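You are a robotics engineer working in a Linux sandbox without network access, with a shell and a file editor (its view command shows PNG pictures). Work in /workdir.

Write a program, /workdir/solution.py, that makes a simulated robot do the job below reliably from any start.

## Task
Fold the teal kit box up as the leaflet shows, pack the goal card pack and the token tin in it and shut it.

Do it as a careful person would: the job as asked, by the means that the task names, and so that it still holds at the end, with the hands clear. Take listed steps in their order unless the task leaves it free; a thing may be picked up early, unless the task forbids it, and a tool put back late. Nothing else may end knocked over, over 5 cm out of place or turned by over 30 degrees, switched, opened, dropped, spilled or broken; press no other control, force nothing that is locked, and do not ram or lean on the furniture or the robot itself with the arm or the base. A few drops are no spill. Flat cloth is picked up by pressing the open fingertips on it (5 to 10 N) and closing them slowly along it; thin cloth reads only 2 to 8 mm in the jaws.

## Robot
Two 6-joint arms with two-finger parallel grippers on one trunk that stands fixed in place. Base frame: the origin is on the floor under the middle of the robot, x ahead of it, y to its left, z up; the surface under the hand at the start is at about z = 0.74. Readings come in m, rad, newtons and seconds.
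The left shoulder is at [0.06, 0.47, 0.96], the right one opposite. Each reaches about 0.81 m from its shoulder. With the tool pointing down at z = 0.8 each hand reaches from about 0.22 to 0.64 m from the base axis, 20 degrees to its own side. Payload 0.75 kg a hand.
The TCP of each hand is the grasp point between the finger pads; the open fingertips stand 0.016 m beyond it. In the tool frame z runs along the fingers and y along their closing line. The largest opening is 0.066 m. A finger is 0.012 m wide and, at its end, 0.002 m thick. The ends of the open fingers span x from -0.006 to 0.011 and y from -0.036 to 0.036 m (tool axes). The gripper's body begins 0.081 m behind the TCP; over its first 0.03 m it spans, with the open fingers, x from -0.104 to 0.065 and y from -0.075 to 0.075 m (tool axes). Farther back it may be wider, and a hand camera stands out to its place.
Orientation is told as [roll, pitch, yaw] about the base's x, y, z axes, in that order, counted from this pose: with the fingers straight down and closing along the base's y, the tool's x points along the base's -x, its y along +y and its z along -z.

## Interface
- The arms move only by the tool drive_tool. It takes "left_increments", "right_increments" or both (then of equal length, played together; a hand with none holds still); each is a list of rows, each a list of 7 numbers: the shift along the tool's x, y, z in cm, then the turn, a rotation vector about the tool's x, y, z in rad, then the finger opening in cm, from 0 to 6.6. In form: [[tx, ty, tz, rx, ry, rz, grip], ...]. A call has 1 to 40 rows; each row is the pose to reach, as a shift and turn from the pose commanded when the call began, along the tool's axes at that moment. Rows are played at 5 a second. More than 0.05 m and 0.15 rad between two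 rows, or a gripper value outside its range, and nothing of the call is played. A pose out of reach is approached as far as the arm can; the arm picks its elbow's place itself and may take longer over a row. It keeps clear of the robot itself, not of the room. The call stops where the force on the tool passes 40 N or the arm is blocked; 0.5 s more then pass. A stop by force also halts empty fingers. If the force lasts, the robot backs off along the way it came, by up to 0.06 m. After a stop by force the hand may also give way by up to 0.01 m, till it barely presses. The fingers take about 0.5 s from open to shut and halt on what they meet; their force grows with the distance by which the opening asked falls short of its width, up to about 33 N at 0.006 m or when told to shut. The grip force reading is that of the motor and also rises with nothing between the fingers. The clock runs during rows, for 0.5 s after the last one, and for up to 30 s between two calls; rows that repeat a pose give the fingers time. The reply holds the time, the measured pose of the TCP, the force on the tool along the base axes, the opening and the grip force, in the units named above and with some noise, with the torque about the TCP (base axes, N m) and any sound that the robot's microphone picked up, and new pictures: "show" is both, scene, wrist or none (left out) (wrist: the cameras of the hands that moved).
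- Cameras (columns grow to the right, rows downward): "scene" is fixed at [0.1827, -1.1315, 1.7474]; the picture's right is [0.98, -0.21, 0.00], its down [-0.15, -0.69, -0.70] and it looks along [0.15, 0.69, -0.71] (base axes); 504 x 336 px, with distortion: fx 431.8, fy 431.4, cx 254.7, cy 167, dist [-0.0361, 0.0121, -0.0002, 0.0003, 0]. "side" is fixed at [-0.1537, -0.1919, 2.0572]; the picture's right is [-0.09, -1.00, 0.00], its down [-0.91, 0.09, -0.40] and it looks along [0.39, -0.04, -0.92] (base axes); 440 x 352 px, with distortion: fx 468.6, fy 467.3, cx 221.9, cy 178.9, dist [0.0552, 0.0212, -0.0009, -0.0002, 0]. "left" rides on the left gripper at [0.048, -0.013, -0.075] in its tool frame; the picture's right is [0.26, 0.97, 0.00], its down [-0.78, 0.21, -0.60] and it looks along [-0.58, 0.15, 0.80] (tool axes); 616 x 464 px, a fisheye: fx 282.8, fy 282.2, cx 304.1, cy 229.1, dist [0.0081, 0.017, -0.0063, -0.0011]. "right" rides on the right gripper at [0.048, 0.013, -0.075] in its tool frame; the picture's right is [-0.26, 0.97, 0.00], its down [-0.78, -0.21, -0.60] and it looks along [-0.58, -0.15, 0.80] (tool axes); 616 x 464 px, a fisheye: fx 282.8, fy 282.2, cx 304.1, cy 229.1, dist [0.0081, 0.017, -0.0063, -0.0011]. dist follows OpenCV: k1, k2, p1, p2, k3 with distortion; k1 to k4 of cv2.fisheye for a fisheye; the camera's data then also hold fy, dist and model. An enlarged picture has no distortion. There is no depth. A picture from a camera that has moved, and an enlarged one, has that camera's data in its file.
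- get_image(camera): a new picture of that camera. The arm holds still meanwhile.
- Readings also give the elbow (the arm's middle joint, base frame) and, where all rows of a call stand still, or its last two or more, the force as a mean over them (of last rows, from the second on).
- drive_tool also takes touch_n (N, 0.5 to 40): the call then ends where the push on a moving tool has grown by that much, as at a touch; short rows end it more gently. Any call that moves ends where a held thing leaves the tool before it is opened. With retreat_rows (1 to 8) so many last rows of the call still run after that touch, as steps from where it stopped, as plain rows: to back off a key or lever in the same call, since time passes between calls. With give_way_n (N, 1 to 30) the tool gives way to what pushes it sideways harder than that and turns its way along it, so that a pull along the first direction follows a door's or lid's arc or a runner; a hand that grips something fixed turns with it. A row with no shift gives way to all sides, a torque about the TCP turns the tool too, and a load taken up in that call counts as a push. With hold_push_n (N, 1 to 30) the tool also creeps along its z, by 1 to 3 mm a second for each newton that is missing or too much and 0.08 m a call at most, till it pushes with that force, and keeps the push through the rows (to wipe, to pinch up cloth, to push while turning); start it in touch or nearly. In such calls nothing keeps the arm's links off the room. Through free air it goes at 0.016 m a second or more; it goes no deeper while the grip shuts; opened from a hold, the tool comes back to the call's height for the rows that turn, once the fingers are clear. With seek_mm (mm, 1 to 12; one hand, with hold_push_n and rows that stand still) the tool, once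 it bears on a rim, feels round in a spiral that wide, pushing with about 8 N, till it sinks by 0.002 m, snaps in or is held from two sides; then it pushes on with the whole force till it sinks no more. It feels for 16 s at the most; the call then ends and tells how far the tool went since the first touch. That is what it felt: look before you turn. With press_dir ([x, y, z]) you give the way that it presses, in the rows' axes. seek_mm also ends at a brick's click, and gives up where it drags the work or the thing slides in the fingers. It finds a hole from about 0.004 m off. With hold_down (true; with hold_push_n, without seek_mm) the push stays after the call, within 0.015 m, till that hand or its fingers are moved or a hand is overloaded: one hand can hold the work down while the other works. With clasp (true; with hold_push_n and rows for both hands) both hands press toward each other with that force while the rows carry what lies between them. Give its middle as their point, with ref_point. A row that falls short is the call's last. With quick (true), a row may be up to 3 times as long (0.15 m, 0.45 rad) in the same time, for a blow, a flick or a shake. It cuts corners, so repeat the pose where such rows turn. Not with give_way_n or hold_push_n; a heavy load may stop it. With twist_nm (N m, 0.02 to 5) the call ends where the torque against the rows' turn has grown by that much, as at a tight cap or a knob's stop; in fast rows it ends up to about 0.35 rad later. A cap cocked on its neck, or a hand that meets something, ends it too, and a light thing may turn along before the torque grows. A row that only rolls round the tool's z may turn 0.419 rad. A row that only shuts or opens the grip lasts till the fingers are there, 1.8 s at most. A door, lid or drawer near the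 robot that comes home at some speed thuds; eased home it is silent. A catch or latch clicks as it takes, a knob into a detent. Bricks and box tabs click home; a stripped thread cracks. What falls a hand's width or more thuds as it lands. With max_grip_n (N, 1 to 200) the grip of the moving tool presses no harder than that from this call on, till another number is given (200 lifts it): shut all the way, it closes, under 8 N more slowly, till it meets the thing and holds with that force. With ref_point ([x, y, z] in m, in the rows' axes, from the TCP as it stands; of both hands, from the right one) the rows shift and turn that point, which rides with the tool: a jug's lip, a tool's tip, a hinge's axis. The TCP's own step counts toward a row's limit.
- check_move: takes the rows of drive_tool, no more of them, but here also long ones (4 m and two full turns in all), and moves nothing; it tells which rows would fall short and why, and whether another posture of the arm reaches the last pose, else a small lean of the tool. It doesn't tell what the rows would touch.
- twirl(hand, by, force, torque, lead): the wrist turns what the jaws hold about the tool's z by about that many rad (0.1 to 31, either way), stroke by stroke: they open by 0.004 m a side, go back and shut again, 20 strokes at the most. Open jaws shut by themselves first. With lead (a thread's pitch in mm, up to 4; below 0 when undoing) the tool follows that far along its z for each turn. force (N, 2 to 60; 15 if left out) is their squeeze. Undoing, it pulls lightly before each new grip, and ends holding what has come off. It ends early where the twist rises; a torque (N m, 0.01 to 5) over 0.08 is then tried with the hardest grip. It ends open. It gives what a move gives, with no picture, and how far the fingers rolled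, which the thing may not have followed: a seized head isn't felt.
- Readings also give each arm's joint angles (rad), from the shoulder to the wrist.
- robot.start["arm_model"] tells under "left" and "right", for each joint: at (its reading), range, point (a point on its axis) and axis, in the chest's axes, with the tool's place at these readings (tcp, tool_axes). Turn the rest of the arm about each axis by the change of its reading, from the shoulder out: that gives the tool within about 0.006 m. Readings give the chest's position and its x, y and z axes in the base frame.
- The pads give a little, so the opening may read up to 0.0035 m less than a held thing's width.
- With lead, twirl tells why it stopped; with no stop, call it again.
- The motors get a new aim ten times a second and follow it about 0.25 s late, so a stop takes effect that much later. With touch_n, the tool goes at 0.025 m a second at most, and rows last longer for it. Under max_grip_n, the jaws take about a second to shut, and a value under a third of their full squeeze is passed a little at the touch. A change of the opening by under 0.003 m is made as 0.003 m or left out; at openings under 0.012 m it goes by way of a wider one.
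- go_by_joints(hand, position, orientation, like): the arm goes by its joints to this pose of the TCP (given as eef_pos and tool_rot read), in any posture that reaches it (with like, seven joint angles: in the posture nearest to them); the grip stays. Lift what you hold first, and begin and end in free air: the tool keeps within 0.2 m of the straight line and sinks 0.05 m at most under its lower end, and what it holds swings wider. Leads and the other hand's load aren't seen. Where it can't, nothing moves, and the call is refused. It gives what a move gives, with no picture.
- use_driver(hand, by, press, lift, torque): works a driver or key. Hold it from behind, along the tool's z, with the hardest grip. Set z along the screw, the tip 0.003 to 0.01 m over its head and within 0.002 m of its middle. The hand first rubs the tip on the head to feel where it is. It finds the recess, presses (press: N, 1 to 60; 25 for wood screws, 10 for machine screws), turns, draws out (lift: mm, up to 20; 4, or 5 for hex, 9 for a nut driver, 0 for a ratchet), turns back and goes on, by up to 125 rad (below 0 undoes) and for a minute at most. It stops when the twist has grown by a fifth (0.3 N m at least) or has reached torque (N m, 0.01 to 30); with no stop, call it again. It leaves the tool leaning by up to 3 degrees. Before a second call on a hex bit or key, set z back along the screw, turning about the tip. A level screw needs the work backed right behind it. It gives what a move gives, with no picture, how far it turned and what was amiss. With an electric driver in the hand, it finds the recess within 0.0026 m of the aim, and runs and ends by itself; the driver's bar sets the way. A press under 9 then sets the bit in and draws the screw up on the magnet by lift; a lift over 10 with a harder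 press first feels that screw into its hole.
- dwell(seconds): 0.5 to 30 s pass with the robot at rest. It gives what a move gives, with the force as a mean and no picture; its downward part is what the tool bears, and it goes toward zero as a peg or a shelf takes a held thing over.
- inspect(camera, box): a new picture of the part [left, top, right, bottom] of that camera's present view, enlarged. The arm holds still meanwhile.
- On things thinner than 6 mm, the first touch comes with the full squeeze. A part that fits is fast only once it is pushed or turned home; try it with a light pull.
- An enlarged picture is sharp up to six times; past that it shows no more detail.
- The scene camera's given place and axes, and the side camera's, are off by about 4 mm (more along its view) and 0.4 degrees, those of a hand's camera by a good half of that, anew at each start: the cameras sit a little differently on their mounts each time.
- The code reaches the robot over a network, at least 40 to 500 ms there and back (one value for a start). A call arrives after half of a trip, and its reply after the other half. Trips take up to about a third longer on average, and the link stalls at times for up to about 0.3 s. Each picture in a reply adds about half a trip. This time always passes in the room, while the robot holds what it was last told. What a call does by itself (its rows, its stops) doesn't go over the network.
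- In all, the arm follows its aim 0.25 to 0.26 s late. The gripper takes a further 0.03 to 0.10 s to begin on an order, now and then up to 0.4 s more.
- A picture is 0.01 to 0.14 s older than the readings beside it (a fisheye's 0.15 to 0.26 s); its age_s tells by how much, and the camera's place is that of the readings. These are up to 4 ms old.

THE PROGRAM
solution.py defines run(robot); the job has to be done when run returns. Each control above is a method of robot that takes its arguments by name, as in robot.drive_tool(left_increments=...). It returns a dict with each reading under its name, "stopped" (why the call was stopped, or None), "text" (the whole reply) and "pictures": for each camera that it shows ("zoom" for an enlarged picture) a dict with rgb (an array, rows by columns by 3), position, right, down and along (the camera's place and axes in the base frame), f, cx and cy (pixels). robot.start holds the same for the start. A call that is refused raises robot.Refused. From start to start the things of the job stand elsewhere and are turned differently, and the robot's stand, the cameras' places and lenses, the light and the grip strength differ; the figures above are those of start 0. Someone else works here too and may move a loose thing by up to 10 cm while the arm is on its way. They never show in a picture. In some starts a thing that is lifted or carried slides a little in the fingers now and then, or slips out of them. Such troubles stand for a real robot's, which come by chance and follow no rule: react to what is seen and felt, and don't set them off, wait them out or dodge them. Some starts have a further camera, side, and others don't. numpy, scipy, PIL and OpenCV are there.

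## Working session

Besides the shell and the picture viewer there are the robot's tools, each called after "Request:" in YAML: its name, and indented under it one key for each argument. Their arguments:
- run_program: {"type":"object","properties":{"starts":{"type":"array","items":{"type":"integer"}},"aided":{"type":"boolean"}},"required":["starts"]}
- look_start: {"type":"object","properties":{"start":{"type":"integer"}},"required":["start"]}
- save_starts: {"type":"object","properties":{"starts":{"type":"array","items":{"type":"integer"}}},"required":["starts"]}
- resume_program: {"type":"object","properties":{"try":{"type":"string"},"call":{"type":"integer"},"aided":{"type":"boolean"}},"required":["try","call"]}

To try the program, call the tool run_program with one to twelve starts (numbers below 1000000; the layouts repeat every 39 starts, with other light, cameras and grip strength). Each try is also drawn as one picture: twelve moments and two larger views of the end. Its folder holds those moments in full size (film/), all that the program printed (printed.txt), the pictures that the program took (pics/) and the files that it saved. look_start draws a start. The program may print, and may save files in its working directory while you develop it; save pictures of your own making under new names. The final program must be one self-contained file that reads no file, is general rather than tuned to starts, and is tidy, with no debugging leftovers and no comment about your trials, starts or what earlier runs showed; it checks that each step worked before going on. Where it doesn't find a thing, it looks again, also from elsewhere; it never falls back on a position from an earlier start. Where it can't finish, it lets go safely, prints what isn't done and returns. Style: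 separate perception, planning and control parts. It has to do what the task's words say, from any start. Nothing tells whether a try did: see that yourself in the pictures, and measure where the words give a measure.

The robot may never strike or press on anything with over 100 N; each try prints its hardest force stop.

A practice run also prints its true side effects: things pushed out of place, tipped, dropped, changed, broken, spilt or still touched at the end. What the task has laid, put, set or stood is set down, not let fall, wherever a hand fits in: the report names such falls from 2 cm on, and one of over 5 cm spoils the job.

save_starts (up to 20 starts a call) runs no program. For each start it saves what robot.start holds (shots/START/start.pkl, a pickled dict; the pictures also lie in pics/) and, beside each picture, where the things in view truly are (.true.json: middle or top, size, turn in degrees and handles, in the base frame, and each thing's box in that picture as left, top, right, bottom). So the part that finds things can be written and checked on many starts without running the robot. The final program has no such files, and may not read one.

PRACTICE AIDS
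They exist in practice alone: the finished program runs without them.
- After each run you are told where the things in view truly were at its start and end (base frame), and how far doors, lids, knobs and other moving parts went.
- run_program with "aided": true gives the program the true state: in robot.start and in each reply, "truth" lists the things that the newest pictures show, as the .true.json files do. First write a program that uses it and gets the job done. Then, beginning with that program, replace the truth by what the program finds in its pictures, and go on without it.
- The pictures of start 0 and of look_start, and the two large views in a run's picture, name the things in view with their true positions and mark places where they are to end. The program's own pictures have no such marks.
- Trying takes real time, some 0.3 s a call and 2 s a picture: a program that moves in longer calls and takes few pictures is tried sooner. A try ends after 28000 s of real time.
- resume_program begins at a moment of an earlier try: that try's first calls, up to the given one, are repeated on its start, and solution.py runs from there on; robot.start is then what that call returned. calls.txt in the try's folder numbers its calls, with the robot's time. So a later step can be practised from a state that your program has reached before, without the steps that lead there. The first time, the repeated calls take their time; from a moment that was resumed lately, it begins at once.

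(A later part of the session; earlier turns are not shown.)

```bash
cd /workdir; cat src/50_control.py src/60_job.py src/36_views.py
```

```text
# ======================================================================================
# Control
# ======================================================================================

STIFFNESS = 1300 * np.array([43, 265, 227, 10.4, 37, 10.4])    # N mm per rad
SAG = np.array([0, 0.04, 0.032, 0.12, 0.15, 0]) / 1000         # rad per mm of the hand's lever
READING_SIGNS = {LEFT: np.ones(6), RIGHT: vec(-1, 1, 1, -1, 1, -1)}
FRICTION = np.array([0.0017, 0.002, 0.0075, 0.003, 0.003, 0.003])


def point_jacobian(hand, joints, point):
    """How a point of the tool moves with each joint."""
    tcp, axes, pivots, directions = forward(hand, joints)
    return np.cross(directions, tcp + axes @ point - pivots).T


class Arm:
    """Turns true poses into commands that allow for the soft, rubbing joints."""

    def __init__(self, calibration):
        self.hand, self.calibration = calibration.hand, calibration
        self.command = self.joints = self.anchor = self.sliding = None

    def restart(self, tcp, axes):
        self.command = tcp, axes
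        self.joints = self.anchor = inverse(self.hand, tcp, axes)
        self.sliding = np.zeros(6)

    def joints_at(self, pose):
        joints = self.calibration.readings(pose.tcp, pose.axes)
        if (np.abs(joints - JOINT_RANGE.mean(1)) > np.ptp(JOINT_RANGE, axis=1) / 2 - 0.01).any() \
                or length(self.calibration.tool(joints)[0] - pose.tcp) > 1:
            raise Trouble(f"a pose is out of the {self.hand} arm's reach")
        return joints

    def arch(self, goal):
        """Joint angles on the way to a pose; the shoulder keeps the hand up till it is nearly there."""
        path = np.linspace(self.joints, self.joints_at(goal), 41)
        tcps = np.array([forward(self.hand, joints)[0] for joints in path])
        first, last, shares = tcps[0, 2], tcps[-1, 2], np.linspace(0, 1, len(path))
        heights = first + (last - first) * shares ** 4 if first > last else last + (first - last) * (1 - shares) ** 4
        path[:, 1] -= np.maximum(heights - tcps[:, 2], 0) / length((tcps - SHOULDER[self.hand])[:, :2])
        return path

    def rows(self, path):
        """The rows of drive_tool that lead through the poses."""
        (tcp, axes), rows = self.command, []
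        for pose in path:
            self.joints = joints = self.joints_at(pose)
            moved = np.abs(joints - self.anchor) > 0.002
            self.sliding = np.where(moved, np.sign(joints - self.anchor), self.sliding)
            self.anchor = np.where(moved, joints, self.anchor)
            lever = -point_jacobian(self.hand, joints, vec(0, 0, -120))[2]
            friction = FRICTION + vec(0, 2.8e-5 * abs(lever[1]), 0, 0, 0, 0)
            load = pose.force @ point_jacobian(self.hand, joints, pose.point) / STIFFNESS
            self.command = forward(self.hand, joints - SAG * lever + friction * self.sliding + load)[:2]
            rows.append([*((self.command[0] - tcp) @ axes / 10), *rotation_vector(axes.T @ self.command[1]),
                         min(max(pose.grip, 0), OPEN) / 10])
        return [[float(value) for value in row] for row in rows]


class Hands(Mover):
    """Plays moves on the robot."""

    def __init__(self, robot, calibrations):
        super().__init__()
        self.robot, self.reply, self.clicks, self.holding = robot, robot.start, 0, None
        self.arms = {hand: Arm(calibrations[hand]) for hand in HANDS}

    def reset(self, hand):
        """Go by joints to where the hand is, so that the robot's command is known."""
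        tcp, axes = tool_pose(self.reply, hand)
        joints, arm = inverse(hand, tcp, axes), self.arms[hand]
        self.reply = self.robot.go_by_joints(
            hand=hand, position=(tcp / 1000).tolist(), like=np.insert(joints * READING_SIGNS[hand], 2, 0).tolist(),
            orientation=Rotation.from_matrix(axes @ TOOL_DOWN).as_euler("xyz").tolist())
        arm.restart(tcp, axes)
        self.pose[hand] = Pose(*arm.calibration.tool(joints), self.width(hand), np.zeros(3), TIP)

    def nudge(self, shifts, **options):
        """Shift hands by (base frame vector, opening), from wherever the robot has them."""
        count = int(max(length(shift) for shift, _ in shifts.values()) / 8) + 3
        rows = {hand + "_increments": [[*(shift @ tool_pose(self.reply, hand)[1] * share / 10).tolist(), 0, 0, 0, grip / 10]
                                       for share in np.linspace(0, 1, count)] for hand, (shift, grip) in shifts.items()}
        self.reply = self.robot.drive_tool(**rows, **options)

    def back_off(self):
        """After a move that went wrong: set down what is held, let go, and get the hands up into free air."""
        self.reply = self.robot.dwell(seconds=0.5)
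        if self.holding and self.width(self.holding) > 40:
            height = tool_pose(self.reply, self.holding)[0][2] - TABLE
            self.nudge({self.holding: (-height * UP, SHUT)}, touch_n=8)
        self.holding = None
        grips = {hand: float(min(self.width(hand) + 12, OPEN)) for hand in HANDS}
        self.nudge({hand: (8 * UP, grips[hand]) for hand in HANDS}, max_grip_n=200)
        for back, up in ((35, 10), (10, 70)):
            low = [hand for hand in HANDS if tool_pose(self.reply, hand)[0][2] < TABLE + 150]
            if low:
                self.nudge({hand: (up * UP - back * tool_pose(self.reply, hand)[1][:, 2], grips[hand]) for hand in low})
        for hand in HANDS:
            self.reset(hand)

    def recalibrated(self):
        for hand, arm in self.arms.items():
            tcp, axes = arm.calibration.tool(arm.joints)
            self.pose[hand] = self.pose[hand]._replace(tcp=tcp, axes=axes)

    def play(self, paths, **options):
        count = max(map(len, paths.values()))
        for hand, path in paths.items():
            path += path[-1:] * (count - len(path))
            for pose in path:
                self.arms[hand].joints_at(pose)
        for first in range(0, count, 40):
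            rows = {hand + "_increments": self.arms[hand].rows(path[first:first + 40]) for hand, path in paths.items()}
            extra = options if first + 40 >= count else {k: v for k, v in options.items() if k != "show"}
            try:
                self.reply = self.robot.drive_tool(**rows, **extra)
            except self.robot.Refused as refusal:
                raise Stopped(str(refusal)) from refusal
            self.pose.update({hand: path[first:first + 40][-1] for hand, path in paths.items()})
            self.clicks += str(self.reply.get("heard")).count("click")
            if self.reply["stopped"]:
                raise Stopped(self.reply["stopped"])

    def travel(self, rest=0, **ways):
        """Go through free air by the joints, staying high on the way; options of drive_tool may come along."""
        options = {key: ways.pop(key) for key in list(ways) if key not in HANDS}
        goals = {hand: self.goal(self.pose[hand], way) for hand, way in ways.items()}
        arches = {hand: self.arms[hand].arch(goal) for hand, goal in goals.items()}
        sizes = []
        for hand, arch in arches.items():
            poses = [self.arms[hand].calibration.tool(joints) for joints in arch]
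            sizes.append([max(length(b - a) / 28, length(rotation_vector(axes_a.T @ axes_b)) / 0.115, 1e-4)
                          for (a, axes_a), (b, axes_b) in zip(poses, poses[1:])])
        covered = np.r_[0, np.cumsum(np.max(sizes, 0))]
        count = int(covered[-1]) + 1
        marks = covered[-1] * np.r_[np.arange(1, count) / count, 1 - 0.3 / count, np.ones(1 + rest)]
        self.play({hand: [Pose(*self.arms[hand].calibration.tool(joints), *goals[hand][2:])
                          for joints in np.transpose([np.interp(marks, covered, joint) for joint in arch.T])]
                   for hand, arch in arches.items()}, **options)

    def approach(self, **ways):
        self.travel(**ways)

    def width(self, hand):
        return 1000 * self.reply[hand + "_width"]

    def tip(self, hand):
        """Where the hand's working point has got to, in the box frame."""
        tcp, axes = self.arms[hand].calibration.tool(inverse(hand, *tool_pose(self.reply, hand)))
        return self.work.to_own(tcp + axes @ self.pose[hand].point)

    def missing(self, hand):
        """The force that would bring the working point to its aim, in box axes."""
        jacobian = point_jacobian(hand, self.arms[hand].joints, self.pose[hand].point)
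        compliance = jacobian / STIFFNESS @ jacobian.T + 0.3 * np.eye(3)
        return np.linalg.solve(compliance, self.work.axes @ (self.aim(hand) - self.tip(hand))) @ self.work.axes


# ======================================================================================
# The job
# ======================================================================================

ATTEMPTS = 4
PACKED_AT = {PACK.name: 27.0, TIN.name: -38.0}


class Job:
    """Keeps what is known of the scene and works through the stages, looking after each."""

    def __init__(self, robot):
        self.calibrations = {hand: Calibration(hand, robot.start) for hand in HANDS}
        self.hands = Hands(robot, self.calibrations)
        self.box, self.room, self.planner = Box((330, -20, 0)), None, None
        self.things = {thing.name: thing for thing in (PACK, TIN)}
        self.finished = 0

    # ---- looking

    def photograph(self, ways):
        self.hands.work = GROUND
        self.hands.travel(rest=2, show="wrist", **ways)
        return [(hand, self.hands.reply["pictures"][hand]) for hand in ways]

    def views(self, pictures):
        return [View(picture, self.calibrations[hand]) for hand, picture in pictures]

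    def survey(self):
        """Find the blank, calibrate the arms on it, and find the room and the things."""
        for hand in HANDS:
            self.hands.reset(hand)
        for _ in range(ATTEMPTS):
            pictures = self.photograph(lookouts(self.box))
            self.box, _ = locate_box(self.views(pictures), Box((340, 0, 0)), 240, 90)
            for shift, angles in SURVEY:
                pictures += self.photograph(lookouts(self.box, shift, angles))
            self.box, agreement = calibrate(pictures, self.calibrations, self.box)
            self.hands.recalibrated()
            if agreement > 0.75:
                break
        else:
            raise Trouble("the flat box isn't seen clearly")
        for hand, calibration in self.calibrations.items():
            calibration.wood = wood_colour(self.views(pair for pair in pictures if pair[0] == hand), self.box)
        views = self.views(pictures)
        self.room = find_room(views, self.box)
        self.planner = Planner(self.room)
        self.find_things(views)

    def look(self, guess, loose=()):
        """Measure the box again, and the things as far as they are in view."""
        views = self.views(self.photograph(nodding(guess, -9)) + self.photograph(nodding(guess, 9)))
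        self.box = track_box(views, guess, loose).box
        for name, thing in self.things.items():
            self.things[name] = find_thing(views, thing, self.box, self.room) or thing

    def find_things(self, views, names=(PACK.name, TIN.name)):
        """Find things, if need be from more and more places."""
        viewpoints = [(-22, 0), (-22, 110), (-9, 220), (12, 60), (12, 170), (-35, 50)]
        for name in names:
            while not (found := find_thing(views, self.things[name], self.box, self.room)):
                if not viewpoints:
                    raise Trouble(f"the {name} isn't found")
                views = views[-2:] + self.views(self.photograph(nodding(self.box, *viewpoints.pop(0))))
            self.things[name] = found

    # ---- acting

    def attempt(self, action):
        """Run an action; if it goes wrong, get the hands clear. Tells whether it ran through."""
        try:
            action()
            return True
        except Trouble as trouble:
            print(f"Trying again: {trouble}")
            self.hands.back_off()
            return False

    def go_above(self, work, hold):
        self.hands.work = work
        self.hands.travel(rest=2, **{hold.hand: hover(hold), OTHER[hold.hand]: aside(self.box, OTHER[hold.hand], work)})

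    def loose_things(self):
        return [thing for thing in self.things.values() if not self.packed(thing)]

    def others(self, thing):
        return [other for other in self.things.values() if other.name != thing.name]

    def packed(self, thing):
        u, v = np.abs(self.box.to_own(thing.outline())).max(0)[:2]
        return self.box["inner wall"] > 60 and u < 73 and v < 58

    def slide_box(self, place):
        hold = self.planner.box_hold(self.box, place, self.loose_things())[1]

        def action():
            self.go_above(self.box, hold)
            slide(self.hands, hold, place, 10)

        self.look(self.box.moved(place) if self.attempt(action) else self.box)

    def shift_thing(self, shift):
        """Carry out a planned shift, after a close look at the thing from above."""
        thing, hold = shift.thing, shift.hold

        def action():
            self.go_above(thing, hold)
            picture = self.hands.robot.get_image(camera=hold.hand)["pictures"][hold.hand]
            seen = find_thing(self.views([(hold.hand, picture)]), thing, self.box, self.room, 30)
            if not seen or length(seen.place[:2] - thing.place[:2]) > 20:
                raise Trouble(f"the {thing.name} has moved")
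            turn = 0 if thing.round else wrap(seen.place[2] - thing.place[2], 180)
            self.hands.work = seen = seen.moved((*seen.place[:2], thing.place[2] + turn))
            if hold.grips:
                route = self.planner.route(seen.place, shift.place, self.box, self.others(thing))
                transfer(self.hands, hold, route, shift.base)
            else:
                slide(self.hands, hold, shift.place, 5)

        self.attempt(action)
        views = self.views(self.photograph(nodding(self.box, -9)) + self.photograph(nodding(self.box, 9)))
        self.box = track_box(views, self.box).box
        self.find_things(views, [thing.name])

    def make_room(self, stages):
        """Shift things and the box till the first of the stages can be done."""
        for _ in range(2 * ATTEMPTS):
            things = self.loose_things()
            if self.planner.suits(stages[0], self.box.place, things):
                return
            thing = self.planner.in_the_way(stages, self.box, things)
            shift = thing and self.planner.shift(thing, self.planner.parking(stages, self.box, thing), self.box, self.others(thing))
            if shift and length(shift.place[:2] - thing.place[:2]) > 15:
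                self.shift_thing(shift)
            else:
                self.slide_box(self.planner.station(stages, self.box, things))
        raise Trouble(f"there is no room to {stages[0].name}")

    def fold(self, stages):
        stage, more = stages[0], 0
        for _ in range(ATTEMPTS):
            self.make_room(stages)
            self.hands.work = self.box
            ran = self.attempt(lambda: stage.act(self.hands, more))
            self.look(stage.expected(self.box), stage.goals)
            if stage.done(self.box):
                return
            hinge, (_, aim, _) = next(iter(stage.goals.items()))
            more += ran * np.clip((aim - self.box[hinge]) / 0.7, 0, 20) * (self.box[hinge] > aim / 2)
        raise Trouble(f"could not {stage.name}")

    def pack(self, stages):
        for _ in range(4 * ATTEMPTS):
            if not self.loose_things():
                return
            self.make_room(stages)
            thing = self.loose_things()[0]
            target = vec(*self.box.to_base((PACKED_AT[thing.name], 0, 0))[:2], self.box.place[2])
            scene = target, self.box, self.others(thing)
            shift = self.planner.packing(thing, *scene)
            if not shift or shift.margin < 0:
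                shift = self.planner.shift(thing, self.planner.staging(thing, *scene), *scene[1:])
            if not shift:
                break
            self.shift_thing(shift)
        raise Trouble("could not pack the box")

    def work(self):
        if not self.planner:
            self.survey()
        while self.finished < len(STAGES):
            stages = STAGES[self.finished:]
            (self.fold if stages[0].goals else self.pack)(stages)
            self.finished += 1


def run(robot):
    job = Job(robot)
    try:
        job.work()
        print("The box is folded, packed and shut.")
    except (Trouble, robot.Refused) as trouble:
        print(f"Giving up: {trouble}. Not done: {', '.join(stage.name for stage in STAGES[job.finished:])}.")
GROUND = Box()

# Shifts from the left hand's lookout, and its heading, pitch and roll, for the pictures that calibrate it.
SURVEY = [((-10, 10, -85), (0, 0, -50)), ((-20, 0, -105), (30, 10, -25)), ((-10, 20, -75), (-15, -20, 0)),
          ((10, 40, -85), (-70, -5, 0)), ((0, 20, -75), (-90, 45, 0)), ((0, 20, -45), (-125, 15, 0)),
          ((-40, 0, -105), (-20, 25, 0)), ((0, 0, 0), (0, 0, 0))]


def lookouts(box, shift=(0, 0, 0), angles=(0, 0, 0)):
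    """Waypoints in the base frame from which the hands' cameras see the box; the right mirrors the left."""
    x, z = np.clip(box.place[0], 290, 400), max(215, box.outline()[:, 2].max() - TABLE + 55)
    nearest, ways = SHOULDER[LEFT][1] - np.sqrt(585 ** 2 - z ** 2 - (x - SHOULDER[LEFT][0]) ** 2), {}
    for hand, s, aside in ((LEFT, 1, 150), (RIGHT, -1, 110)):
        at = vec(x, max(s * box.place[1] + aside, nearest), z) + shift
        ways[hand] = Way(at * (1, s, 1), attitude(*vec(*angles) * (s, 1, s)), TIP, OPEN, FREE)
    return ways


def nodding(box, pitch, outward=0):
    """The lookouts, with the hands pitched about their wrists."""
    return lookouts(box, (216 * sin(pitch), outward, 0), (0, pitch, 0))


def aside(box, hand, work):
    """Where an idle hand waits, in the frame of the work."""
    way = lookouts(box)[hand]
    at = GROUND.to_base((310, 320 * np.sign(way.at[1]), way.at[2]))
    return way._replace(at=work.to_own(at), axes=work.axes.T @ way.axes)
```

```bash
cd /workdir; cat src/33_stages.py src/34_planner.py
```

```text
class Stage(namedtuple("Stage", "name step supports goals peak", defaults=(None,))):
    """A fold: its moves, the points of the box that need table under them, and (least, aim, most) for hinges.

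    The first of the goals is the hinge that the step bends up to the peak angle, if it has one.
    """

    def act(self, hands, more=0):
        return self.step(hands) if self.peak is None else self.step(hands, peak=min(self.peak + more, 185))

    def expected(self, box):
        return box.folded({hinge: aim for hinge, (_, aim, _) in self.goals.items()})

    def done(self, box):
        return all(least <= box[hinge] <= most for hinge, (least, _, most) in self.goals.items())


def reach_in(hands):
    """Stands for packing when the box's place is chosen: either hand can reach the whole floor."""
    for u in (-40, 30):
        hands.approach(**{hand: Way((u, 0, 8), attitude(), TIP, OPEN) for hand in HANDS})


def make_stages():
    """The folds in the leaflet's order. Creases of the lid can only be bent while the back wall lies flat."""
    floor, tipped = [(84, 80), (-84, 80)], [(0, 165), (80, 120), (-80, 120)]
    stages = [Stage("crease the lid", crease_lid, [(-55, 115), (0, 150)], {"lid": (17, 24, 45)}, 72)]
    stages += [Stage(f"raise the {name} side", partial(fold_side, s=s), tipped, {name + " side": (74, 82, 98)}, 158)
               for s, name in SIDE_NAME.items()]
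    for f, goal, peak in ((1, (82, 88, 105), 165), (-1, (70, 81, 95), 155)):
        stages += [Stage(f"turn in the {name} {END_NAME[f]} ear", partial(fold_ear, s=s, f=f), [(40, 105), (-40, 105)],
                         {f"{name} {END_NAME[f]} ear": goal}, peak) for s, name in SIDE_NAME.items()]
    stages += [
        Stage("crease the inner wall", crease_inner_wall, tipped, {"inner wall": (35, 54, 130)}),
        Stage("lock the front wall", lock_front, tipped,
              {"front wall": (82, 90, 98), "wall top": (55, 80, 110), "inner wall": (75, 100, 125),
               "far front ear": (0, 90, 180), "near front ear": (0, 90, 180)})]
    stages += [Stage(f"turn in the {SIDE_NAME[s]} wing", partial(fold_wing, s=s), [(80, 235), (-80, 235)],
                     {SIDE_NAME[s] + " wing": (85, 91, 115)}, 172) for s in (-1, 1)]
    return stages + [
        Stage("turn in the flap", fold_flap, [(70, 250), (-70, 250)], {"flap": (48, 60, 80)}, 113),
        Stage("raise the back wall", raise_back_wall, floor, {"back wall": (28, 43, 95)}),
        Stage("pack the box", reach_in, floor, {}),
        Stage("shut the lid", shut_lid, floor, {"back wall": (82, 89, 98), "lid": (85, 92, 105), "flap": (60, 88, 120)})]


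STAGES = make_stages()


# ======================================================================================
# Planning: the hands' moves for shifting things
# ======================================================================================

GRIP_FORCE = 10.0
HOVER = 75.0

Hold = namedtuple("Hold", "hand way grips")
Hold.__doc__ = "How a hand takes something, in that thing's own frame: between the fingers, or pressing on it."


def fingertip(pitch):
    return TIP if pitch == 0 else HEEL if pitch > 0 else TOE


def holds_on_box():
    """Ways to press both fingertips on the box's floor."""
    return [Hold(hand, Way(vec(u, 15 * s * abs(heading) / 90, 2), attitude(-s * heading, pitch), fingertip(pitch), 56), False)
            for hand, s in ((LEFT, 1), (RIGHT, -1)) for u in (-22, 0, 22)
            for heading, pitch in ((0, 0), (0, 15), (90, 0), (90, 20), (60, 20))]


def holds_on_top(thing):
    """Ways to press both fingertips on a thing's top."""
    return [Hold(hand, Way((thing.base + THING_HEIGHT - 1) * UP, attitude(heading, pitch), HEEL, 30), False)
            for hand in HANDS for heading in ([0] if thing.round else range(0, 180, 30)) for pitch in (15, 35, 50)]


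def grips_on(thing):
    """Ways to take a thing between the fingers."""
    return [Hold(hand, Way((thing.base + 5 + 0.06 * abs(pitch)) * UP, attitude(90, pitch), (3, 0, 15), OPEN), True)
            for hand in HANDS for pitch in (-15, 0, 15, 28)]


def hover(hold):
    return hold.way._replace(at=hold.way.at + HOVER * UP - (*(HOVER / 2 * hold.way.axes[:2, 2]), 0), grip=OPEN)


def between_places(first, last, step=10.0):
    count = int(max(length(last[:2] - first[:2]), 1.5 * abs(last[2] - first[2])) / step) + 2
    return np.linspace(first, last, count)


def ridden(work, hold, place, **changes):
    """The waypoint that takes the held work to a place."""
    moved = work.moved(place)
    return Way(work.to_own(moved.to_base(hold.way.at)), work.axes.T @ moved.axes @ hold.way.axes, **changes)


def slide(hands, hold, place, force):
    """Press on the work and slide it over the table to a place."""
    work, hand = hands.work, hold.hand
    hands.go(hand, Way(grip=hold.way.grip), Way(hold.way.at + 50 * UP, hold.way.axes), *press_on(hold.way.at, force))
    last = ridden(work, hold, place)
    pull = 0.3 * force * capped(last.at - hold.way.at, 10) / 10
    hands.go(hand, *[ridden(work, hold, p, force=pull - force * UP) for p in between_places(work.place, place)], Way(rows=2))
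    pull = pull + capped(hands.missing(hand) * (1, 1, 0), 2)
    hands.go(hand, Way(force=pull - force * UP, rows=3), Way(force=-force * UP, rows=2), *lift_off(last.at, HOVER))


def transfer(hands, hold, route, base):
    """Grip the work, carry it along a route of (x, y, yaw, height) and set it down on a surface at height base."""
    work, hand, at = hands.work, hold.hand, hold.way.at

    def carried_to(place, height, step):
        way = ridden(work, hold, place, step=step)
        return way._replace(at=way.at + (height - work.base) * UP)

    hands.go(hand, Way(at + 50 * UP, hold.way.axes), Way(at + 22 * UP, step=12, rows=3), Way(at, step=6), Way(rows=2))
    hands.go(hand, Way(grip=SHUT, rows=6), max_grip_n=GRIP_FORCE)
    if abs(hands.width(hand) + 1.5 - 2 * work.half[0]) > 5:
        hands.go(hand, Way(grip=OPEN, rows=3), Way(at + HOVER * UP, step=12), max_grip_n=200)
        raise Trouble(f"the fingers missed the {work.name}")
    hands.holding = hand
    place = route[-1, :3]
    hands.go(hand, *[carried_to(row[:3], row[3], 14) for row in route], Way(rows=2),
             carried_to(place, base + 8, 8), carried_to(place, base - 1, 2), Way(rows=2))
    hands.holding = None
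    hands.go(hand, Way(grip=min(2 * work.half[0] + 9, OPEN), rows=4), carried_to(place, base + 25, 5),
             carried_to(place, base + HOVER, 14), max_grip_n=200)
# ======================================================================================
# Planning: where on the table each step can be done
# ======================================================================================

PLACES = np.array(list(product(np.arange(250, 461, 14), np.arange(-200, 181, 14), np.arange(-42, 43, 6))), float)
SPOTS = np.array(list(product(np.arange(260, 641, 20), np.arange(-440, 321, 20), np.arange(0, 360, 30))), float)
HOPELESS = -12.0


class Rehearsal(Mover):
    """Records the poses of a step without a robot."""

    def __init__(self, work):
        super().__init__()
        self.work, self.poses = work, {hand: [] for hand in HANDS}

    def play(self, paths, **_):
        for hand, path in paths.items():
            self.poses[hand] += path
            self.pose[hand] = path[-1]

    def approach(self, **ways):
        self.play({hand: [self.goal(self.pose[hand], way)] for hand, way in ways.items()})

    def tip(self, hand):
        return self.aim(hand)

    def width(self, hand):
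        return self.pose[hand].grip

    def missing(self, _):
        return np.zeros(3)


def thinned(rows, cell):
    """The indices of one row for each occupied cell."""
    return np.unique(np.round(rows / cell), axis=0, return_index=True)[1]


def hand_points(pose):
    ribs = [np.linspace(finger[:4], finger[4:], 4).reshape(-1, 3) for finger in fingers(pose.grip)]
    return np.vstack([*ribs, GRIPPER_BODY]) @ pose.axes.T + pose.tcp


def reach_margin(hand, tcp, axes):
    """How far poses are from the arm's limits, at 3 mm for a degree."""
    joints = inverse(hand, tcp, axes) / DEG
    low, high = vec(-170, -100, 22, -168, 13, -168), vec(170, 67, 160, 168, 122, 168)
    return 3 * np.minimum(joints - low, high - joints).min(-1)


def carried(points, places):
    """Points that ride with the work, for each of its places (x, y, yaw)."""
    moved = points @ about(2, -places[:, 2]) + np.c_[places[:, :2], np.zeros(len(places))][:, None]
    return moved.astype(np.float32)


class Walls:
    """The box as an obstacle: its panels from some height up."""

    def __init__(self, box, lowest=8):
        points = np.vstack([box.points(), box.outline()])
        self.tree = cKDTree(points[points[:, 2] > TABLE + lowest])

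    def distance(self, points):
        return np.minimum(self.tree.query(points, distance_upper_bound=50)[0], 50)


class Demand:
    """What moves ask of the work's place: reach for the arms, free room, and table under some of its points."""

    def __init__(self, step, work, supports=((0, 0),), solid=True):
        rehearsal = Rehearsal(work.moved((0, 0, 0)))
        step(rehearsal)
        self.poses, cloud = {}, [rehearsal.work.outline()] if solid else []
        for hand, poses in rehearsal.poses.items():
            if poses:
                tcp, axes = np.array([pose.tcp for pose in poses]), np.array([pose.axes for pose in poses])
                keep = thinned(np.c_[tcp, 200 * axes[..., 2], 100 * axes[..., 0]], 30)
                self.poses[hand] = tcp[keep], axes[keep]
                cloud += [hand_points(pose) for pose in poses]
        cloud = np.vstack(cloud)
        self.cloud = cloud[thinned(cloud, 16 if solid else 1)]
        self.low = self.cloud[self.cloud[:, 2] < TABLE + 45]
        self.supports = np.array([(*point, TABLE) for point in supports], float)

    @classmethod
    def of_hold(cls, hold, work):
        def step(hands):
            hands.approach(**{hold.hand: hold.way})
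            hands.approach(**{hold.hand: hover(hold)})
        return cls(step, work, solid=False)

    def margins(self, places, room, obstacles=()):
        """The least room to spare at each place."""
        turns = about(2, places[:, 2])[:, None]
        margins = np.min([reach_margin(hand, carried(tcp, places), turns @ axes).min(1)
                          for hand, (tcp, axes) in self.poses.items()], 0)
        margins = np.minimum(margins, room.support(carried(self.supports, places)).min(1))
        good = margins > HOPELESS
        margins[good] = np.minimum(margins[good], room.clearance(carried(self.cloud, places[good])).min(1))
        return self.among(margins, places, obstacles)

    def among(self, margins, places, obstacles):
        margins = margins.copy()
        for obstacle in obstacles:
            good = margins > HOPELESS
            points, spare = (self.cloud, 2) if isinstance(obstacle, Walls) else (self.low, 6)
            margins[good] = np.minimum(margins[good], obstacle.distance(carried(points, places[good])).min(1) - spare)
        return margins


def alike(thing, place):
    """All places at which the thing lies just the same."""
    return np.array([place + (0, 0, turn) for turn in range(0, 360, 30 if thing.round else 180)])


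def toward(first, last):
    """The last place, with its yaw counted the short way from the first."""
    return vec(*last[:2], first[2] + wrap(last[2] - first[2]))


Shift = namedtuple("Shift", "margin thing hold place base")
Shift.__doc__ = "A planned shift: the thing (turned as the hold needs it), and the place and height where it ends."


class Planner:
    """Chooses places for the box, and ways to get it and the other things where they are needed."""

    def __init__(self, room):
        self.room, self.demands, self.maps = room, {}, {}
        box = Box()
        for stage in STAGES:
            self.demands[stage.name] = Demand(stage.act, box, stage.supports)
            self.maps[stage.name] = self.demands[stage.name].margins(PLACES, room)
            box = stage.expected(box)

    def margins(self, stage, things):
        return self.demands[stage.name].among(self.maps[stage.name], PLACES, things)

    def margin(self, stage, place, things):
        return self.demands[stage.name].margins(place[None], self.room, things)[0]

    def suits(self, stage, place, things):
        """Whether the box can stay where it is."""
        margin = self.margin(stage, place, things)
        return margin >= 4 or margin >= self.margins(stage, things).max() - 8

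    def station(self, stages, box, things):
        """A place that suits the first stage and as many as possible of those after it, with a free way to it."""
        score = self.margins(stages[0], things)
        wanted = min(14, score.max() - 3)
        for stage in stages[1:]:
            both = np.minimum(score, self.margins(stage, things))
            if both.max() < wanted:
                break
            score = both
        score = np.minimum(score, 26) - 0.02 * length(PLACES[:, :2] - box.place[:2]) - 0.08 * np.abs(PLACES[:, 2])
        outline = box.moved((0, 0, 0)).outline()[::3]

        def way_there(i):
            swept = carried(outline, between_places(box.place, PLACES[i], 20)[1:])
            return min(self.room.clearance(swept).min(), *[thing.distance(swept).min() - 6 for thing in things], 0)

        return PLACES[max(np.argsort(-score)[:80], key=lambda i: score[i] + way_there(i))]

    def in_the_way(self, stages, box, things):
        """The thing that lies on the box or leaves too little room for one of the stages, if any."""
        for thing in things:
            if thing.distance(box.points()).min() < 2:
                return thing
        for stage in stages:
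            free = self.maps[stage.name].max()
            if things and self.margins(stage, things).max() < min(free - 6, 3):
                return min(things, key=lambda thing: self.margins(stage, [thing]).max())
        return None

    def box_hold(self, box, place, things):
        """The best hold for sliding the box to a place, with its margin."""
        path, walls = between_places(box.place, place, 30), Walls(box.moved((0, 0, 0)))

        def margin(hold):
            demand = Demand.of_hold(hold, box)
            return min(demand.margins(path, self.room, things).min(), 5 * (walls.distance(demand.cloud).min() - 2), 25) \
                - 0.05 * length(hold.way.at)

        return max(((margin(hold), hold) for hold in holds_on_box()), key=lambda pair: pair[0])

    def parking(self, stages, box, thing):
        """For each spot, how well a thing there keeps out of the way of the stages."""
        clouds = [box.outline(), box.points()]
        for i, stage in enumerate(stages):
            if not self.suits(stage, box.place, []):
                box = box.moved(self.station(stages[i:], box, []))
            clouds.append(carried(self.demands[stage.name].low, box.place[None])[0])
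        tree = cKDTree(np.vstack(clouds)[:, :2])
        rims = carried(thing.rim(count=12), SPOTS)[..., :2]
        return np.minimum(tree.query(rims)[0].min(1), tree.query(SPOTS[:, :2])[0] - min(thing.half)) / 2 - 4

    def shift(self, thing, values, box, others):
        """The best way to get a thing to a spot, given the value of each spot."""
        obstacles = [Walls(box), *others]
        flat = thing.moved((0, 0, 0), 0)
        values = np.minimum(np.minimum(values, 14), self.lying(flat, SPOTS, box, others))
        spots, values = SPOTS[values > HOPELESS], values[values > HOPELESS]
        options = []
        for hold in grips_on(thing) + holds_on_top(thing) * (thing.base == 0):
            demand, starts = Demand.of_hold(hold, thing), alike(thing, thing.place)
            at_starts = demand.margins(starts, self.room, obstacles)
            if at_starts.max() > HOPELESS:
                at_spots = np.minimum(values, demand.margins(spots, self.room, obstacles))
                for start, at_start in zip(starts, at_starts):
                    turns = np.abs(wrap(spots[:, 2] - start[2]))
                    scores = np.minimum(at_spots, min(at_start, 20)) - 0.015 * length(spots[:, :2] - start[:2]) \
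                        - 0.03 * turns - 99 * (turns > (100 if hold.grips else 65))
                    options += [(scores[i], hold, demand, start, toward(start, spots[i])) for i in np.argsort(-scores)[:6]]
        best = None
        for score, hold, demand, start, place in sorted(options, key=lambda option: -option[0])[:300]:
            if best and best.margin >= score:
                break
            path = between_places(start, place, 25)
            on_the_way = demand.margins(path, self.room, obstacles * (not hold.grips)).min()
            if not hold.grips:
                lying = self.lying(flat, path, box, others)
                on_the_way = min(on_the_way, 5 * (lying.min() - min(lying[0], 0)) + 20)
            if not best or min(score, on_the_way) > best.margin:
                best = Shift(min(score, on_the_way), thing.moved(start), hold, place, 0.0)
        return best

    def lying(self, thing, places, box, others):
        """The room that a thing would have round it on the table."""
        rims = carried(thing.moved((0, 0, 0)).outline()[48::3], places)
        return np.min([self.room.clearance(rims), self.room.support(rims) - 10,
                       *[obstacle.distance(rims) - 14 for obstacle in (Walls(box, 0), *others)]], 0).min(1)

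    def packings(self, thing, target, box, others):
        """Holds that can set a thing down at its target in the box: margin, hold and place."""
        obstacles, inside = [Walls(box), *others], thing.moved(target, CARD)
        places = alike(thing, target)
        for hold, inside_hold in zip(grips_on(thing), grips_on(inside)):
            demand = Demand.of_hold(inside_hold, inside)
            margins = demand.margins(places, self.room)
            margins = np.minimum(margins, 4 * demand.among(np.full(len(places), 50.0), places, obstacles))
            yield from ((margin, hold, place) for margin, place in zip(margins, places) if margin > 0)

    def packing(self, thing, target, box, others):
        """The best way to pack a thing from where it lies."""
        best, starts = None, alike(thing, thing.place)
        for margin, hold, place in self.packings(thing, target, box, others):
            demand = Demand.of_hold(hold, thing)
            for start, at_start in zip(starts, demand.margins(starts, self.room, [Walls(box), *others])):
                end = toward(start, place)
                score = min(margin, at_start, 20) - 0.02 * abs(end[2] - start[2]) - 0.04 * tilt(hold)
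                if not best or score > best.margin:
                    score = min(score, demand.margins(self.route(start, end, box, others)[:, :3], self.room).min() + 6)
                if not best or score > best.margin:
                    best = Shift(score, thing.moved(start), hold, end, CARD)
        return best

    def staging(self, thing, target, box, others):
        """For each spot, how well a thing could be packed from there."""
        values, flat = np.full(len(SPOTS), -99.0), thing.moved((0, 0, 0), 0)
        best = {}
        for margin, hold, _ in self.packings(flat, target, box, others):
            best[id(hold)] = max(margin, best.get(id(hold), (0,))[0]), hold
        for margin, hold in best.values():
            margins = Demand.of_hold(hold, flat).margins(SPOTS, self.room, [Walls(box), *others])
            values = np.maximum(values, np.minimum(margins - 8, margin))
        values = values.reshape(-1, 12)
        return np.max([np.roll(values, k, 1) for k in range(0, 12, 1 if thing.round else 6)], 0).ravel()

    @staticmethod
    def route(start, end, box, others):
        """Rows of (x, y, yaw, height) that keep a carried thing low, and clear of the lid and all else."""
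        corners = [start, end]
        u, v, _ = box.to_own((*start[:2], TABLE))
        if v > 30 and u > FLOOR_U and length(end[:2] - box.place[:2]) < FLOOR_U:
            corners.insert(1, vec(*box.to_base((150, 10, 0))[:2], (start[2] + end[2]) / 2))
        places = np.vstack([between_places(a, b, 14) for a, b in zip(corners, corners[1:])])
        points = np.vstack([box.points(), box.outline(), *[other.outline() for other in others]])
        points = points[points[:, 2] < TABLE + 50]
        near = length(places[:, None, :2] - points[:, :2]) < 78
        return np.c_[places, 11 + np.where(near, points[:, 2] - TABLE, 0).max(1)]


def tilt(hold):
    return np.arccos(-hold.way.axes[2, 2]) / DEG
```

```bash
cd /workdir; cat src/20_camera.py src/22_tracker.py src/24_calib.py src/26_scene.py
```

```text
# ======================================================================================
# Perception
# ======================================================================================

class Calibration:
    """Errors of an arm's joint readings (6), of its camera's mount (3 + 3) and of its foot (3).

    It also keeps the table's colour as that camera sees it.
    """

    SPREAD = np.repeat([0.02, 0.05, 3.0, 0.005, 2.5], 3)

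    def __init__(self, hand, start):
        self.hand = hand
        self.errors = np.zeros(len(self.SPREAD))
        self.wood = np.ones(3)
        tcp, axes = tool_pose(start, hand)
        place, camera_axes = self.stated(start["pictures"][hand])
        self.mount = (place - tcp) @ axes, axes.T @ camera_axes

    @staticmethod
    def stated(picture):
        axes = np.array([picture["right"], picture["down"], picture["along"]]).T
        return 1000 * np.array(picture["position"]), Rotation.from_matrix(axes).as_matrix()

    def joints(self, picture):
        """The joint readings at which a picture was taken."""
        place, camera_axes = self.stated(picture)
        axes = camera_axes @ self.mount[1].T
        return inverse(self.hand, place - axes @ self.mount[0], axes)

    def tool(self, joints):
        """The true TCP and tool axes at given joint readings."""
        tcp, axes, _, _ = forward(self.hand, joints + self.errors[:6])
        return tcp + self.errors[12:], axes

    def readings(self, tcp, axes):
        """The joint readings at which the tool truly has this pose."""
        return inverse(self.hand, tcp - self.errors[12:], axes) - self.errors[:6]

    def camera(self, joints):
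        """The camera's true place and axes."""
        tcp, axes = self.tool(joints)
        return tcp + axes @ (self.mount[0] + self.errors[6:9]), axes @ rotation(self.errors[9:12]) @ self.mount[1]


class View:
    """A picture of a hand's fisheye camera with its colour maps."""

    def __init__(self, picture, calibration):
        self.hand, self.wood = calibration.hand, calibration.wood
        self.joints = calibration.joints(picture)
        self.place, self.axes = calibration.camera(self.joints)
        self.focal = vec(picture["f"], picture["fy"])
        self.centre = vec(picture["cx"], picture["cy"])
        self.distortion = picture["dist"]
        self.rgb = rgb = cv2.GaussianBlur(np.asarray(picture["rgb"], np.float32), (0, 0), 0.7)
        self.contrast = (rgb[..., 1] + rgb[..., 2]) / 2 - rgb[..., 0]
        self.teal = self.contrast / (rgb.mean(-1) + 12)
        self.known = self.unobstructed(calibration)
        self.cover = self.known * np.where(self.teal > 0.25, 1, -2)

    def unobstructed(self, calibration):
        """1 where neither the camera's own open fingers nor other dark robot parts are in the way."""
        light = self.rgb.max(-1)
        dark = (light < 0.55 * np.median(light[:len(light) // 2])) & (self.teal < 0.25)
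        blocked = cv2.morphologyEx(dark.astype(np.uint8), cv2.MORPH_OPEN, np.ones((9, 9), np.uint8))
        place, axes = calibration.mount[0] + calibration.errors[6:9], calibration.mount[1]
        for finger in fingers(OPEN):
            ribs = np.linspace(finger[:4], finger[4:] + (finger[4:] - finger[:4]) * 0.3, 12).reshape(-1, 3)
            hull = cv2.convexHull(self.pixels((ribs - place) @ axes).astype(np.int32))
            cv2.fillConvexPoly(blocked, hull, 1)
            cv2.polylines(blocked, [hull], True, 1, 12)
        return 1 - cv2.dilate(blocked, np.ones((7, 7), np.uint8)).astype(np.float32)

    def pixels(self, points):
        """Pixels of points that are given in the camera's own axes."""
        radius = np.hypot(points[..., 0], points[..., 1]) + 1e-9
        angle = np.arctan2(radius, points[..., 2])
        bent = angle * np.polyval([*self.distortion[::-1], 1], np.minimum(angle, 1.4) ** 2)
        return points[..., :2] * (bent / radius)[..., None] * self.focal + self.centre

    def project(self, points):
        return self.pixels((points - self.place) @ self.axes)

    @staticmethod
    def read(image, pixels, order=1):
        return map_coordinates(image, [pixels[..., 1], pixels[..., 0]], order=order)


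Fit = namedtuple("Fit", "box spread matched information")


def hidden(points, own, eye, turns, shifts):
    """Which points another panel hides from the eye."""
    covered = np.zeros(len(points), bool)
    for index, (turn, shift) in enumerate(zip(turns, shifts)):
        a, b = (points - shift) @ turn - MID * UP, (eye - shift) @ turn - MID * UP
        crossing = a + (b - a) * (a[:, 2] / (a[:, 2] - b[2] + 1e-9))[:, None]
        covered |= (a[:, 2] * np.sign(b[2]) < -0.5) & (own != index) & (outside_by(index, crossing) < 1)
    return covered


def visible_edges(view, box, samples=EDGE_SAMPLES):
    """Outline points of the faces that the camera sees: panel, point, pixel, outward normal."""
    turns, shifts = box.frames()
    samples = samples[np.r_[box.state[3:], 90][samples[:, 5].astype(int)] > 35]
    index = samples[:, 0].astype(int)
    turn, shift = turns[index], shifts[index]
    middle = np.einsum("nij,nj->ni", turn[..., :2], samples[:, 1:3]) + MID * turn[..., 2] + shift
    along = np.einsum("nij,nj->ni", turn[..., :2], samples[:, 3:5])
    sight = view.place - middle
    facing = (sight * turn[..., 2]).sum(1) / length(sight)
    points = middle + MID * np.sign(facing)[:, None] * turn[..., 2]
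    pixels = view.project(points)
    tangent = view.project(points + along) - pixels
    normal = np.sign(facing)[:, None] * np.c_[-tangent[:, 1], tangent[:, 0]] / (length(tangent)[:, None] + 1e-9)
    keep = (np.abs(facing) > 0.12) & ~hidden(points, index, view.place, turns, shifts)
    keep &= view.read(view.known, pixels) > 0.99
    return index[keep], points[keep], pixels[keep], normal[keep]


def find_edges(view, pixels, normals, reach):
    """Along each normal, the offset of the nearest step from teal to not teal, and whether there is one."""
    steps = np.arange(-reach - 3, reach + 3.01, 0.5)
    line = pixels[:, None] + steps[None, :, None] * normals[:, None]
    teal, contrast, known = (view.read(image, line) for image in (view.teal, view.contrast, view.known))

    def shifted(profile, by):
        return profile[:, 6 + by:profile.shape[1] - 6 + by]

    before, middle, after = (shifted(contrast, k - 1) - shifted(contrast, k + 1) for k in (-1, 0, 1))
    inner, outer = shifted(teal, -4), np.minimum(shifted(teal, 3), shifted(teal, 5))
    edge = (middle >= before) & (middle > after) & (inner > 0.25) & (outer < 0.5 * inner - 0.05)
    edge &= (middle > 0.12 * shifted(contrast, -4)) & (shifted(known, 0) > 0.99)
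    offset = steps[6:-6] + 0.25 * (before - after) / np.minimum(before - 2 * middle + after, -1e-6)
    best = np.where(edge, np.abs(offset), 1e9).argmin(1)
    rows = np.arange(len(best))
    return offset[rows, best], edge[rows, best]


def fit_box(views, box, spread, reaches, camera_spread=(0.7, 0.003)):
    """Fit the box's state, and small errors of each view's place, to the teal outlines."""
    count = len(box.state)
    prior = np.r_[spread, np.tile(np.repeat(camera_spread, 3), len(views))] ** -2.0
    change, start = np.zeros(len(prior)), box.state
    for reach in reaches:
        turns, _ = box.frames()
        hinge_axes = np.array([turn @ vec(p.outward[1], -p.outward[0], 0)
                               for turn, p in zip(turns[1:], list(PANELS.values())[1:])])
        pivots = box.points(np.array([(i + 1, *PANELS[name].hinge) for i, name in enumerate(HINGES)]))
        rows, offsets, panels = [], [], []
        for k, view in enumerate(views):
            index, points, pixels, normals = visible_edges(view, box)
            offset, found = find_edges(view, pixels, normals, reach)
            index, points, pixels, normals = index[found], points[found], pixels[found], normals[found]
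            slope = np.stack([((view.project(points + e) - pixels) * normals).sum(1) for e in np.eye(3)], 1)
            row = np.zeros((len(points), len(prior)))
            row[:, :2] = slope[:, :2]
            row[:, 2] = (np.cross(UP, points - box.origin) * slope).sum(1) * DEG
            swing = np.cross(hinge_axes, points[:, None] - pivots)
            row[:, 3:count] = (swing * slope[:, None]).sum(2) * CARRIES[index] * DEG
            row[:, count + 6 * k:count + 6 * k + 6] = -np.c_[slope, np.cross(points - view.place, slope)]
            rows.append(row)
            offsets.append(offset[found])
            panels.append(index)
        rows, offsets, panels = np.vstack(rows), np.concatenate(offsets), np.concatenate(panels)
        step, scale = np.zeros(len(prior)), max(0.5, reach / 3)
        for _ in range(6):
            miss = offsets - rows @ step
            weight = 1 / (1 + (miss / scale) ** 2) ** 2 / (2 * scale) ** 2
            information = rows.T @ (rows * weight[:, None])
            step = np.linalg.solve(information + np.diag(prior), rows.T @ (weight * offsets) - prior * change)
        change += step
        box = Box(start + change[:count])
        for view, (shift, turn) in zip(views, step[count:].reshape(-1, 2, 3)):
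            view.place, view.axes = view.place + shift, rotation(turn) @ view.axes
    matched = np.bincount(panels[np.abs(offsets - rows @ step) < 1], minlength=len(NAMES))
    spread = np.sqrt(np.diag(np.linalg.inv(information + np.diag(prior))))[:count]
    return Fit(box, spread, matched, information[count:, count:])


def locate_box(views, box, span, swing, stages=3):
    """Coarse search for the place at which the box covers the most teal and the least table."""
    points = box.to_own(box.points()).astype(np.float32)
    step, turn_step = 18.0, 7.0
    for stage in range(stages):
        grid = np.arange(-(span // step), span // step + 1) * step
        shifts = np.array([(x, y, 0) for x in grid for y in grid], np.float32)
        chosen = points[::3] if stage == 0 else points
        best = []
        for turn in np.arange(-(swing // turn_step), swing // turn_step + 1) * turn_step:
            cloud = chosen @ about(2, box.state[2] + turn).T + box.origin + shifts[:, None]
            score = sum(view.read(view.cover, view.project(cloud), 0).sum(1) for view in views)
            best.append((score.max(), *shifts[score.argmax(), :2], turn))
        score, *move = max(best)
        box = box.moved(box.place + move)
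        span, swing, step, turn_step = 1.5 * step, 1.5 * turn_step, step / 2.5, turn_step / 2.5
    return box, score / len(points)


def scan_hinge(views, box, hinge, angles):
    """The angle of one hinge at which the panels beyond it agree best with the pictures."""
    moving = CARRIES[:, HINGES.index(hinge)]
    edges = EDGE_SAMPLES[moving[EDGE_SAMPLES[:, 0].astype(int)]]
    faces = FACE_SAMPLES[moving[FACE_SAMPLES[:, 0].astype(int)]]
    scores = np.zeros(len(angles))
    for i, angle in enumerate(angles):
        trial = box.folded({hinge: angle})
        inside = trial.points(faces)
        for view in views:
            _, _, pixels, normals = visible_edges(view, trial, edges)
            offset, found = find_edges(view, pixels, normals, 2.5)
            scores[i] += (found / (1 + (offset / 2) ** 2)).sum()
            scores[i] += np.minimum(view.read(view.cover, view.project(inside), 0), 0).sum() / 2
    return box.folded({hinge: angles[scores.argmax()]})


def track_box(views, guess, loose=()):
    """Fit the box near a guess; the loose hinges may have any angle."""
    box, _ = locate_box(views, guess, 36, 14)
    spread = np.r_[20, 20, 8, np.full(len(HINGES), 4.0)]
    box = fit_box(views, box, spread, (8, 5, 3)).box
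    for hinge in loose:
        box = scan_hinge(views, box, hinge, np.arange(0, 141, 4))
    return fit_box(views, box, spread, (4, 3, 2, 2))


def sight_blank(view, blank, search):
    """Where a camera is in the frame of the flat blank, with a weight for that pose; None if unclear."""
    if search:
        blank, _ = locate_box([view], blank, 60, 14)
    reaches = (16, 10, 6, 4, 2, 2) if search else (8, 5, 3, 2, 2)
    fit = fit_box([view], blank, np.full(len(blank.state), 1e-3), reaches, (30, 0.1))
    if fit.matched.sum() < 70:
        return None
    lever = np.cross(np.eye(3), 110 * view.axes[:, 2]).T
    wobble = np.block([[0.5 * np.eye(3), 0.002 * lever], [np.zeros((3, 3)), 0.002 * np.eye(3)]])
    noise = 0.4 * np.linalg.inv(fit.information + 1e-6 * np.eye(6)) + wobble @ wobble.T
    return blank.to_own(view.place), blank.axes.T @ view.axes, np.linalg.inv(np.linalg.cholesky(noise))


def calibrate(pictures, calibrations, blank):
    """Fit both arms' calibrations and the place of the flat blank to pictures of it.

    Returns the blank and the share of the pictures that agree with the result.
    """
    spread = np.tile(Calibration.SPREAD, 2)

    def misfits(values, sightings):
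        box, rows = Box(values[:3]), []
        calibrations[LEFT].errors, calibrations[RIGHT].errors = values[3:].reshape(2, -1)
        for view, (place, axes, weight) in sightings:
            model_place, model_axes = calibrations[view.hand].camera(view.joints)
            rows.append(weight @ np.r_[box.to_base(place) - model_place,
                                       rotation_vector(box.axes @ axes @ model_axes.T)])
        return np.r_[np.ravel(rows), values[3:] / spread]

    values = np.r_[blank.place, calibrations[LEFT].errors, calibrations[RIGHT].errors]
    for search in (True, False):
        views = [View(picture, calibrations[hand]) for hand, picture in pictures]
        sightings = [(view, seen) for view in views if (seen := sight_blank(view, blank, search))]
        for loss, scale in (("soft_l1", 3), ("cauchy", 4)):
            values = least_squares(misfits, values, x_scale=np.r_[5, 5, 1, spread], loss=loss, f_scale=scale,
                                   args=(sightings,), max_nfev=25).x
        blank = Box(values[:3])
        sizes = length(misfits(values, sightings)[:6 * len(sightings)].reshape(-1, 6))
    return blank, (sizes < 7).sum() / len(pictures)


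def plane(xs, ys, height=0.0):
    x, y = np.meshgrid(xs, ys, indexing="ij")
    return np.dstack([x, y, np.full(x.shape, TABLE + height)])


def colours(view, points):
    """The colours at points in the base frame; NaN where the camera doesn't see them."""
    pixels = view.project(points)
    rgb = np.stack([view.read(view.rgb[..., k], pixels) for k in range(3)], -1) + 1
    return np.where(view.read(view.known, pixels)[..., None] > 0.99, rgb, np.nan)


def wood_colour(views, blank):
    """The table's colour round the blank."""
    points = plane(*[np.arange(-150, 151, 6) + c for c in blank.place[:2]])
    rgb = np.vstack([colours(view, points).reshape(-1, 3) for view in views])
    return np.median(rgb[rgb[:, 0] > rgb[:, 1]], 0)


def find_room(views, blank):
    """Find where the wooden top gives way to the pale wall and to the leaflet."""
    xs, ys = np.arange(220, 820, 3.0), np.arange(-500, 460, 3.0)
    votes = 0
    for view in views:
        rgb = colours(view, plane(xs, ys)) / view.wood
        teal = rgb[..., 1] > 1.6 * rgb[..., 0]
        votes = votes + np.where(np.isnan(rgb[..., 0]) | teal, 0, np.where(rgb[..., 2] > 1.25 * rgb[..., 0], -1, 1))
    wood = np.sign(votes) + 0.05

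    def border(steps, profile):
        return steps[np.cumsum(profile).argmax()] + 1.5 * np.sign(steps[1] - steps[0])

    def band(steps, low, high):
        return (steps > low) & (steps < high)

    middle = blank.place[1]
    far = border(xs, wood[:, band(ys, middle - 10, middle + 120)].mean(1))
    left, right = ys > middle, ys < middle + 50
    end = border(ys[left], wood[band(xs, far - 70, far - 15)].mean(0)[left])
    edge = border(ys[right][::-1], wood[band(xs, far - 190, far - 90)].mean(0)[right][::-1])
    foot = border(xs, wood[:, band(ys, edge - 110, edge - 15)].mean(1))
    return Room(far, end, foot, edge)


def thing_colour(view, thing):
    """How much each pixel looks like the tin's yellow top or the orange pack, from 0 to 1."""
    red, green, blue = np.moveaxis((view.rgb + 1) / view.wood, -1, 0)
    if thing.round:
        like = np.minimum((0.86 - blue / green) / 0.16, (green / red - 0.9) / 0.08)
        like = np.minimum(like, (1.6 - green / red) / 0.15)
    else:
        like = (0.9 - green / red) / 0.16
    like = np.clip(np.minimum(like, (view.rgb[..., 0] - 35) / 20), 0, 1).astype(np.float32)
    return cv2.morphologyEx(like, cv2.MORPH_CLOSE, np.ones((7, 7), np.uint8))


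def spot_thing(views, maps, thing, xs, ys):
    """The place in a region at which the pictures show the most of the thing's colour."""
    points = plane(xs, ys, thing.base + THING_HEIGHT)
    pixels = [view.project(points) for view in views]
    seen = sum(view.read(view.known, p) for view, p in zip(views, pixels))
    colour = sum(view.read(view.known * like, p) for view, like, p in zip(views, maps, pixels))
    share = cv2.GaussianBlur(colour, (0, 0), 4) / (cv2.GaussianBlur(seen, (0, 0), 4) + 0.25)
    return points.reshape(-1, 3)[share.argmax(), :2]


def rim_agreement(view, like, thing, places, width, box):
    """For each place, the sum of the colour steps across the thing's outline, and the weight of what is in view."""
    inner, outer = (thing.rim(inset + 3 * thing.round) for inset in (width, -width))
    facing = outer - inner if thing.round else np.sign(inner) * (np.abs(inner / (*(thing.half - width), np.inf)) > 0.999)
    inner, outer, facing = (points @ about(2, -places[:, 2]) for points in (inner, outer, facing))
    shift = np.c_[places[:, :2], np.full(len(places), TABLE)][:, None]
    if not thing.round:
        shift = shift - THING_HEIGHT * UP * (((view.place - inner - shift) * facing).sum(-1, keepdims=True) > 0)
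    inner, outer = inner + shift, outer + shift
    middle = inner[len(inner) // 2]
    clear = ~hidden(middle, -1, view.place, *box.frames())
    inner, outer = view.project(inner), view.project(outer)
    weight = view.read(view.known, inner) * view.read(view.known, outer) * clear
    return (weight * (view.read(like, inner) - view.read(like, outer))).sum(1), weight.sum(1)


def find_thing(views, thing, box, room, near=None):
    """Find a thing on the table or in the box, or only near its last place; None if it isn't clearly seen."""
    maps = [thing_colour(view, thing) for view in views]
    if near:
        xs, ys = (np.arange(-near, near + 1, 3.0) + c for c in thing.place[:2])
    else:
        xs, ys = np.arange(170, room.far, 3.0), np.arange(-560, room.end, 3.0)
    place = vec(*spot_thing(views, maps, thing, xs, ys), 0)
    on_box = thing.moved(place, 0).distance(box.points()).min() < -1
    thing = thing.moved(place, CARD * on_box)
    for step, reach, turn, count, width in ((6, 6, 15, 6, 6), (2, 3, 4, 3, 4), (0.7, 3, 1.3, 3, 3)):
        shifts = np.arange(-reach, reach + 1) * step
        turns = [0] if thing.round else np.arange(-count, count + 1) * turn
        places = place + np.array(list(product(shifts, shifts, turns)))
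        steps, weights = np.sum([rim_agreement(view, like, thing, places, width, box)
                                 for view, like in zip(views, maps)], 0)
        best = (steps - 0.4 * weights).argmax()
        place = places[best]
    return thing.moved(place) if steps[best] > 0.55 * weights[best] and weights[best] > 28 else None
```

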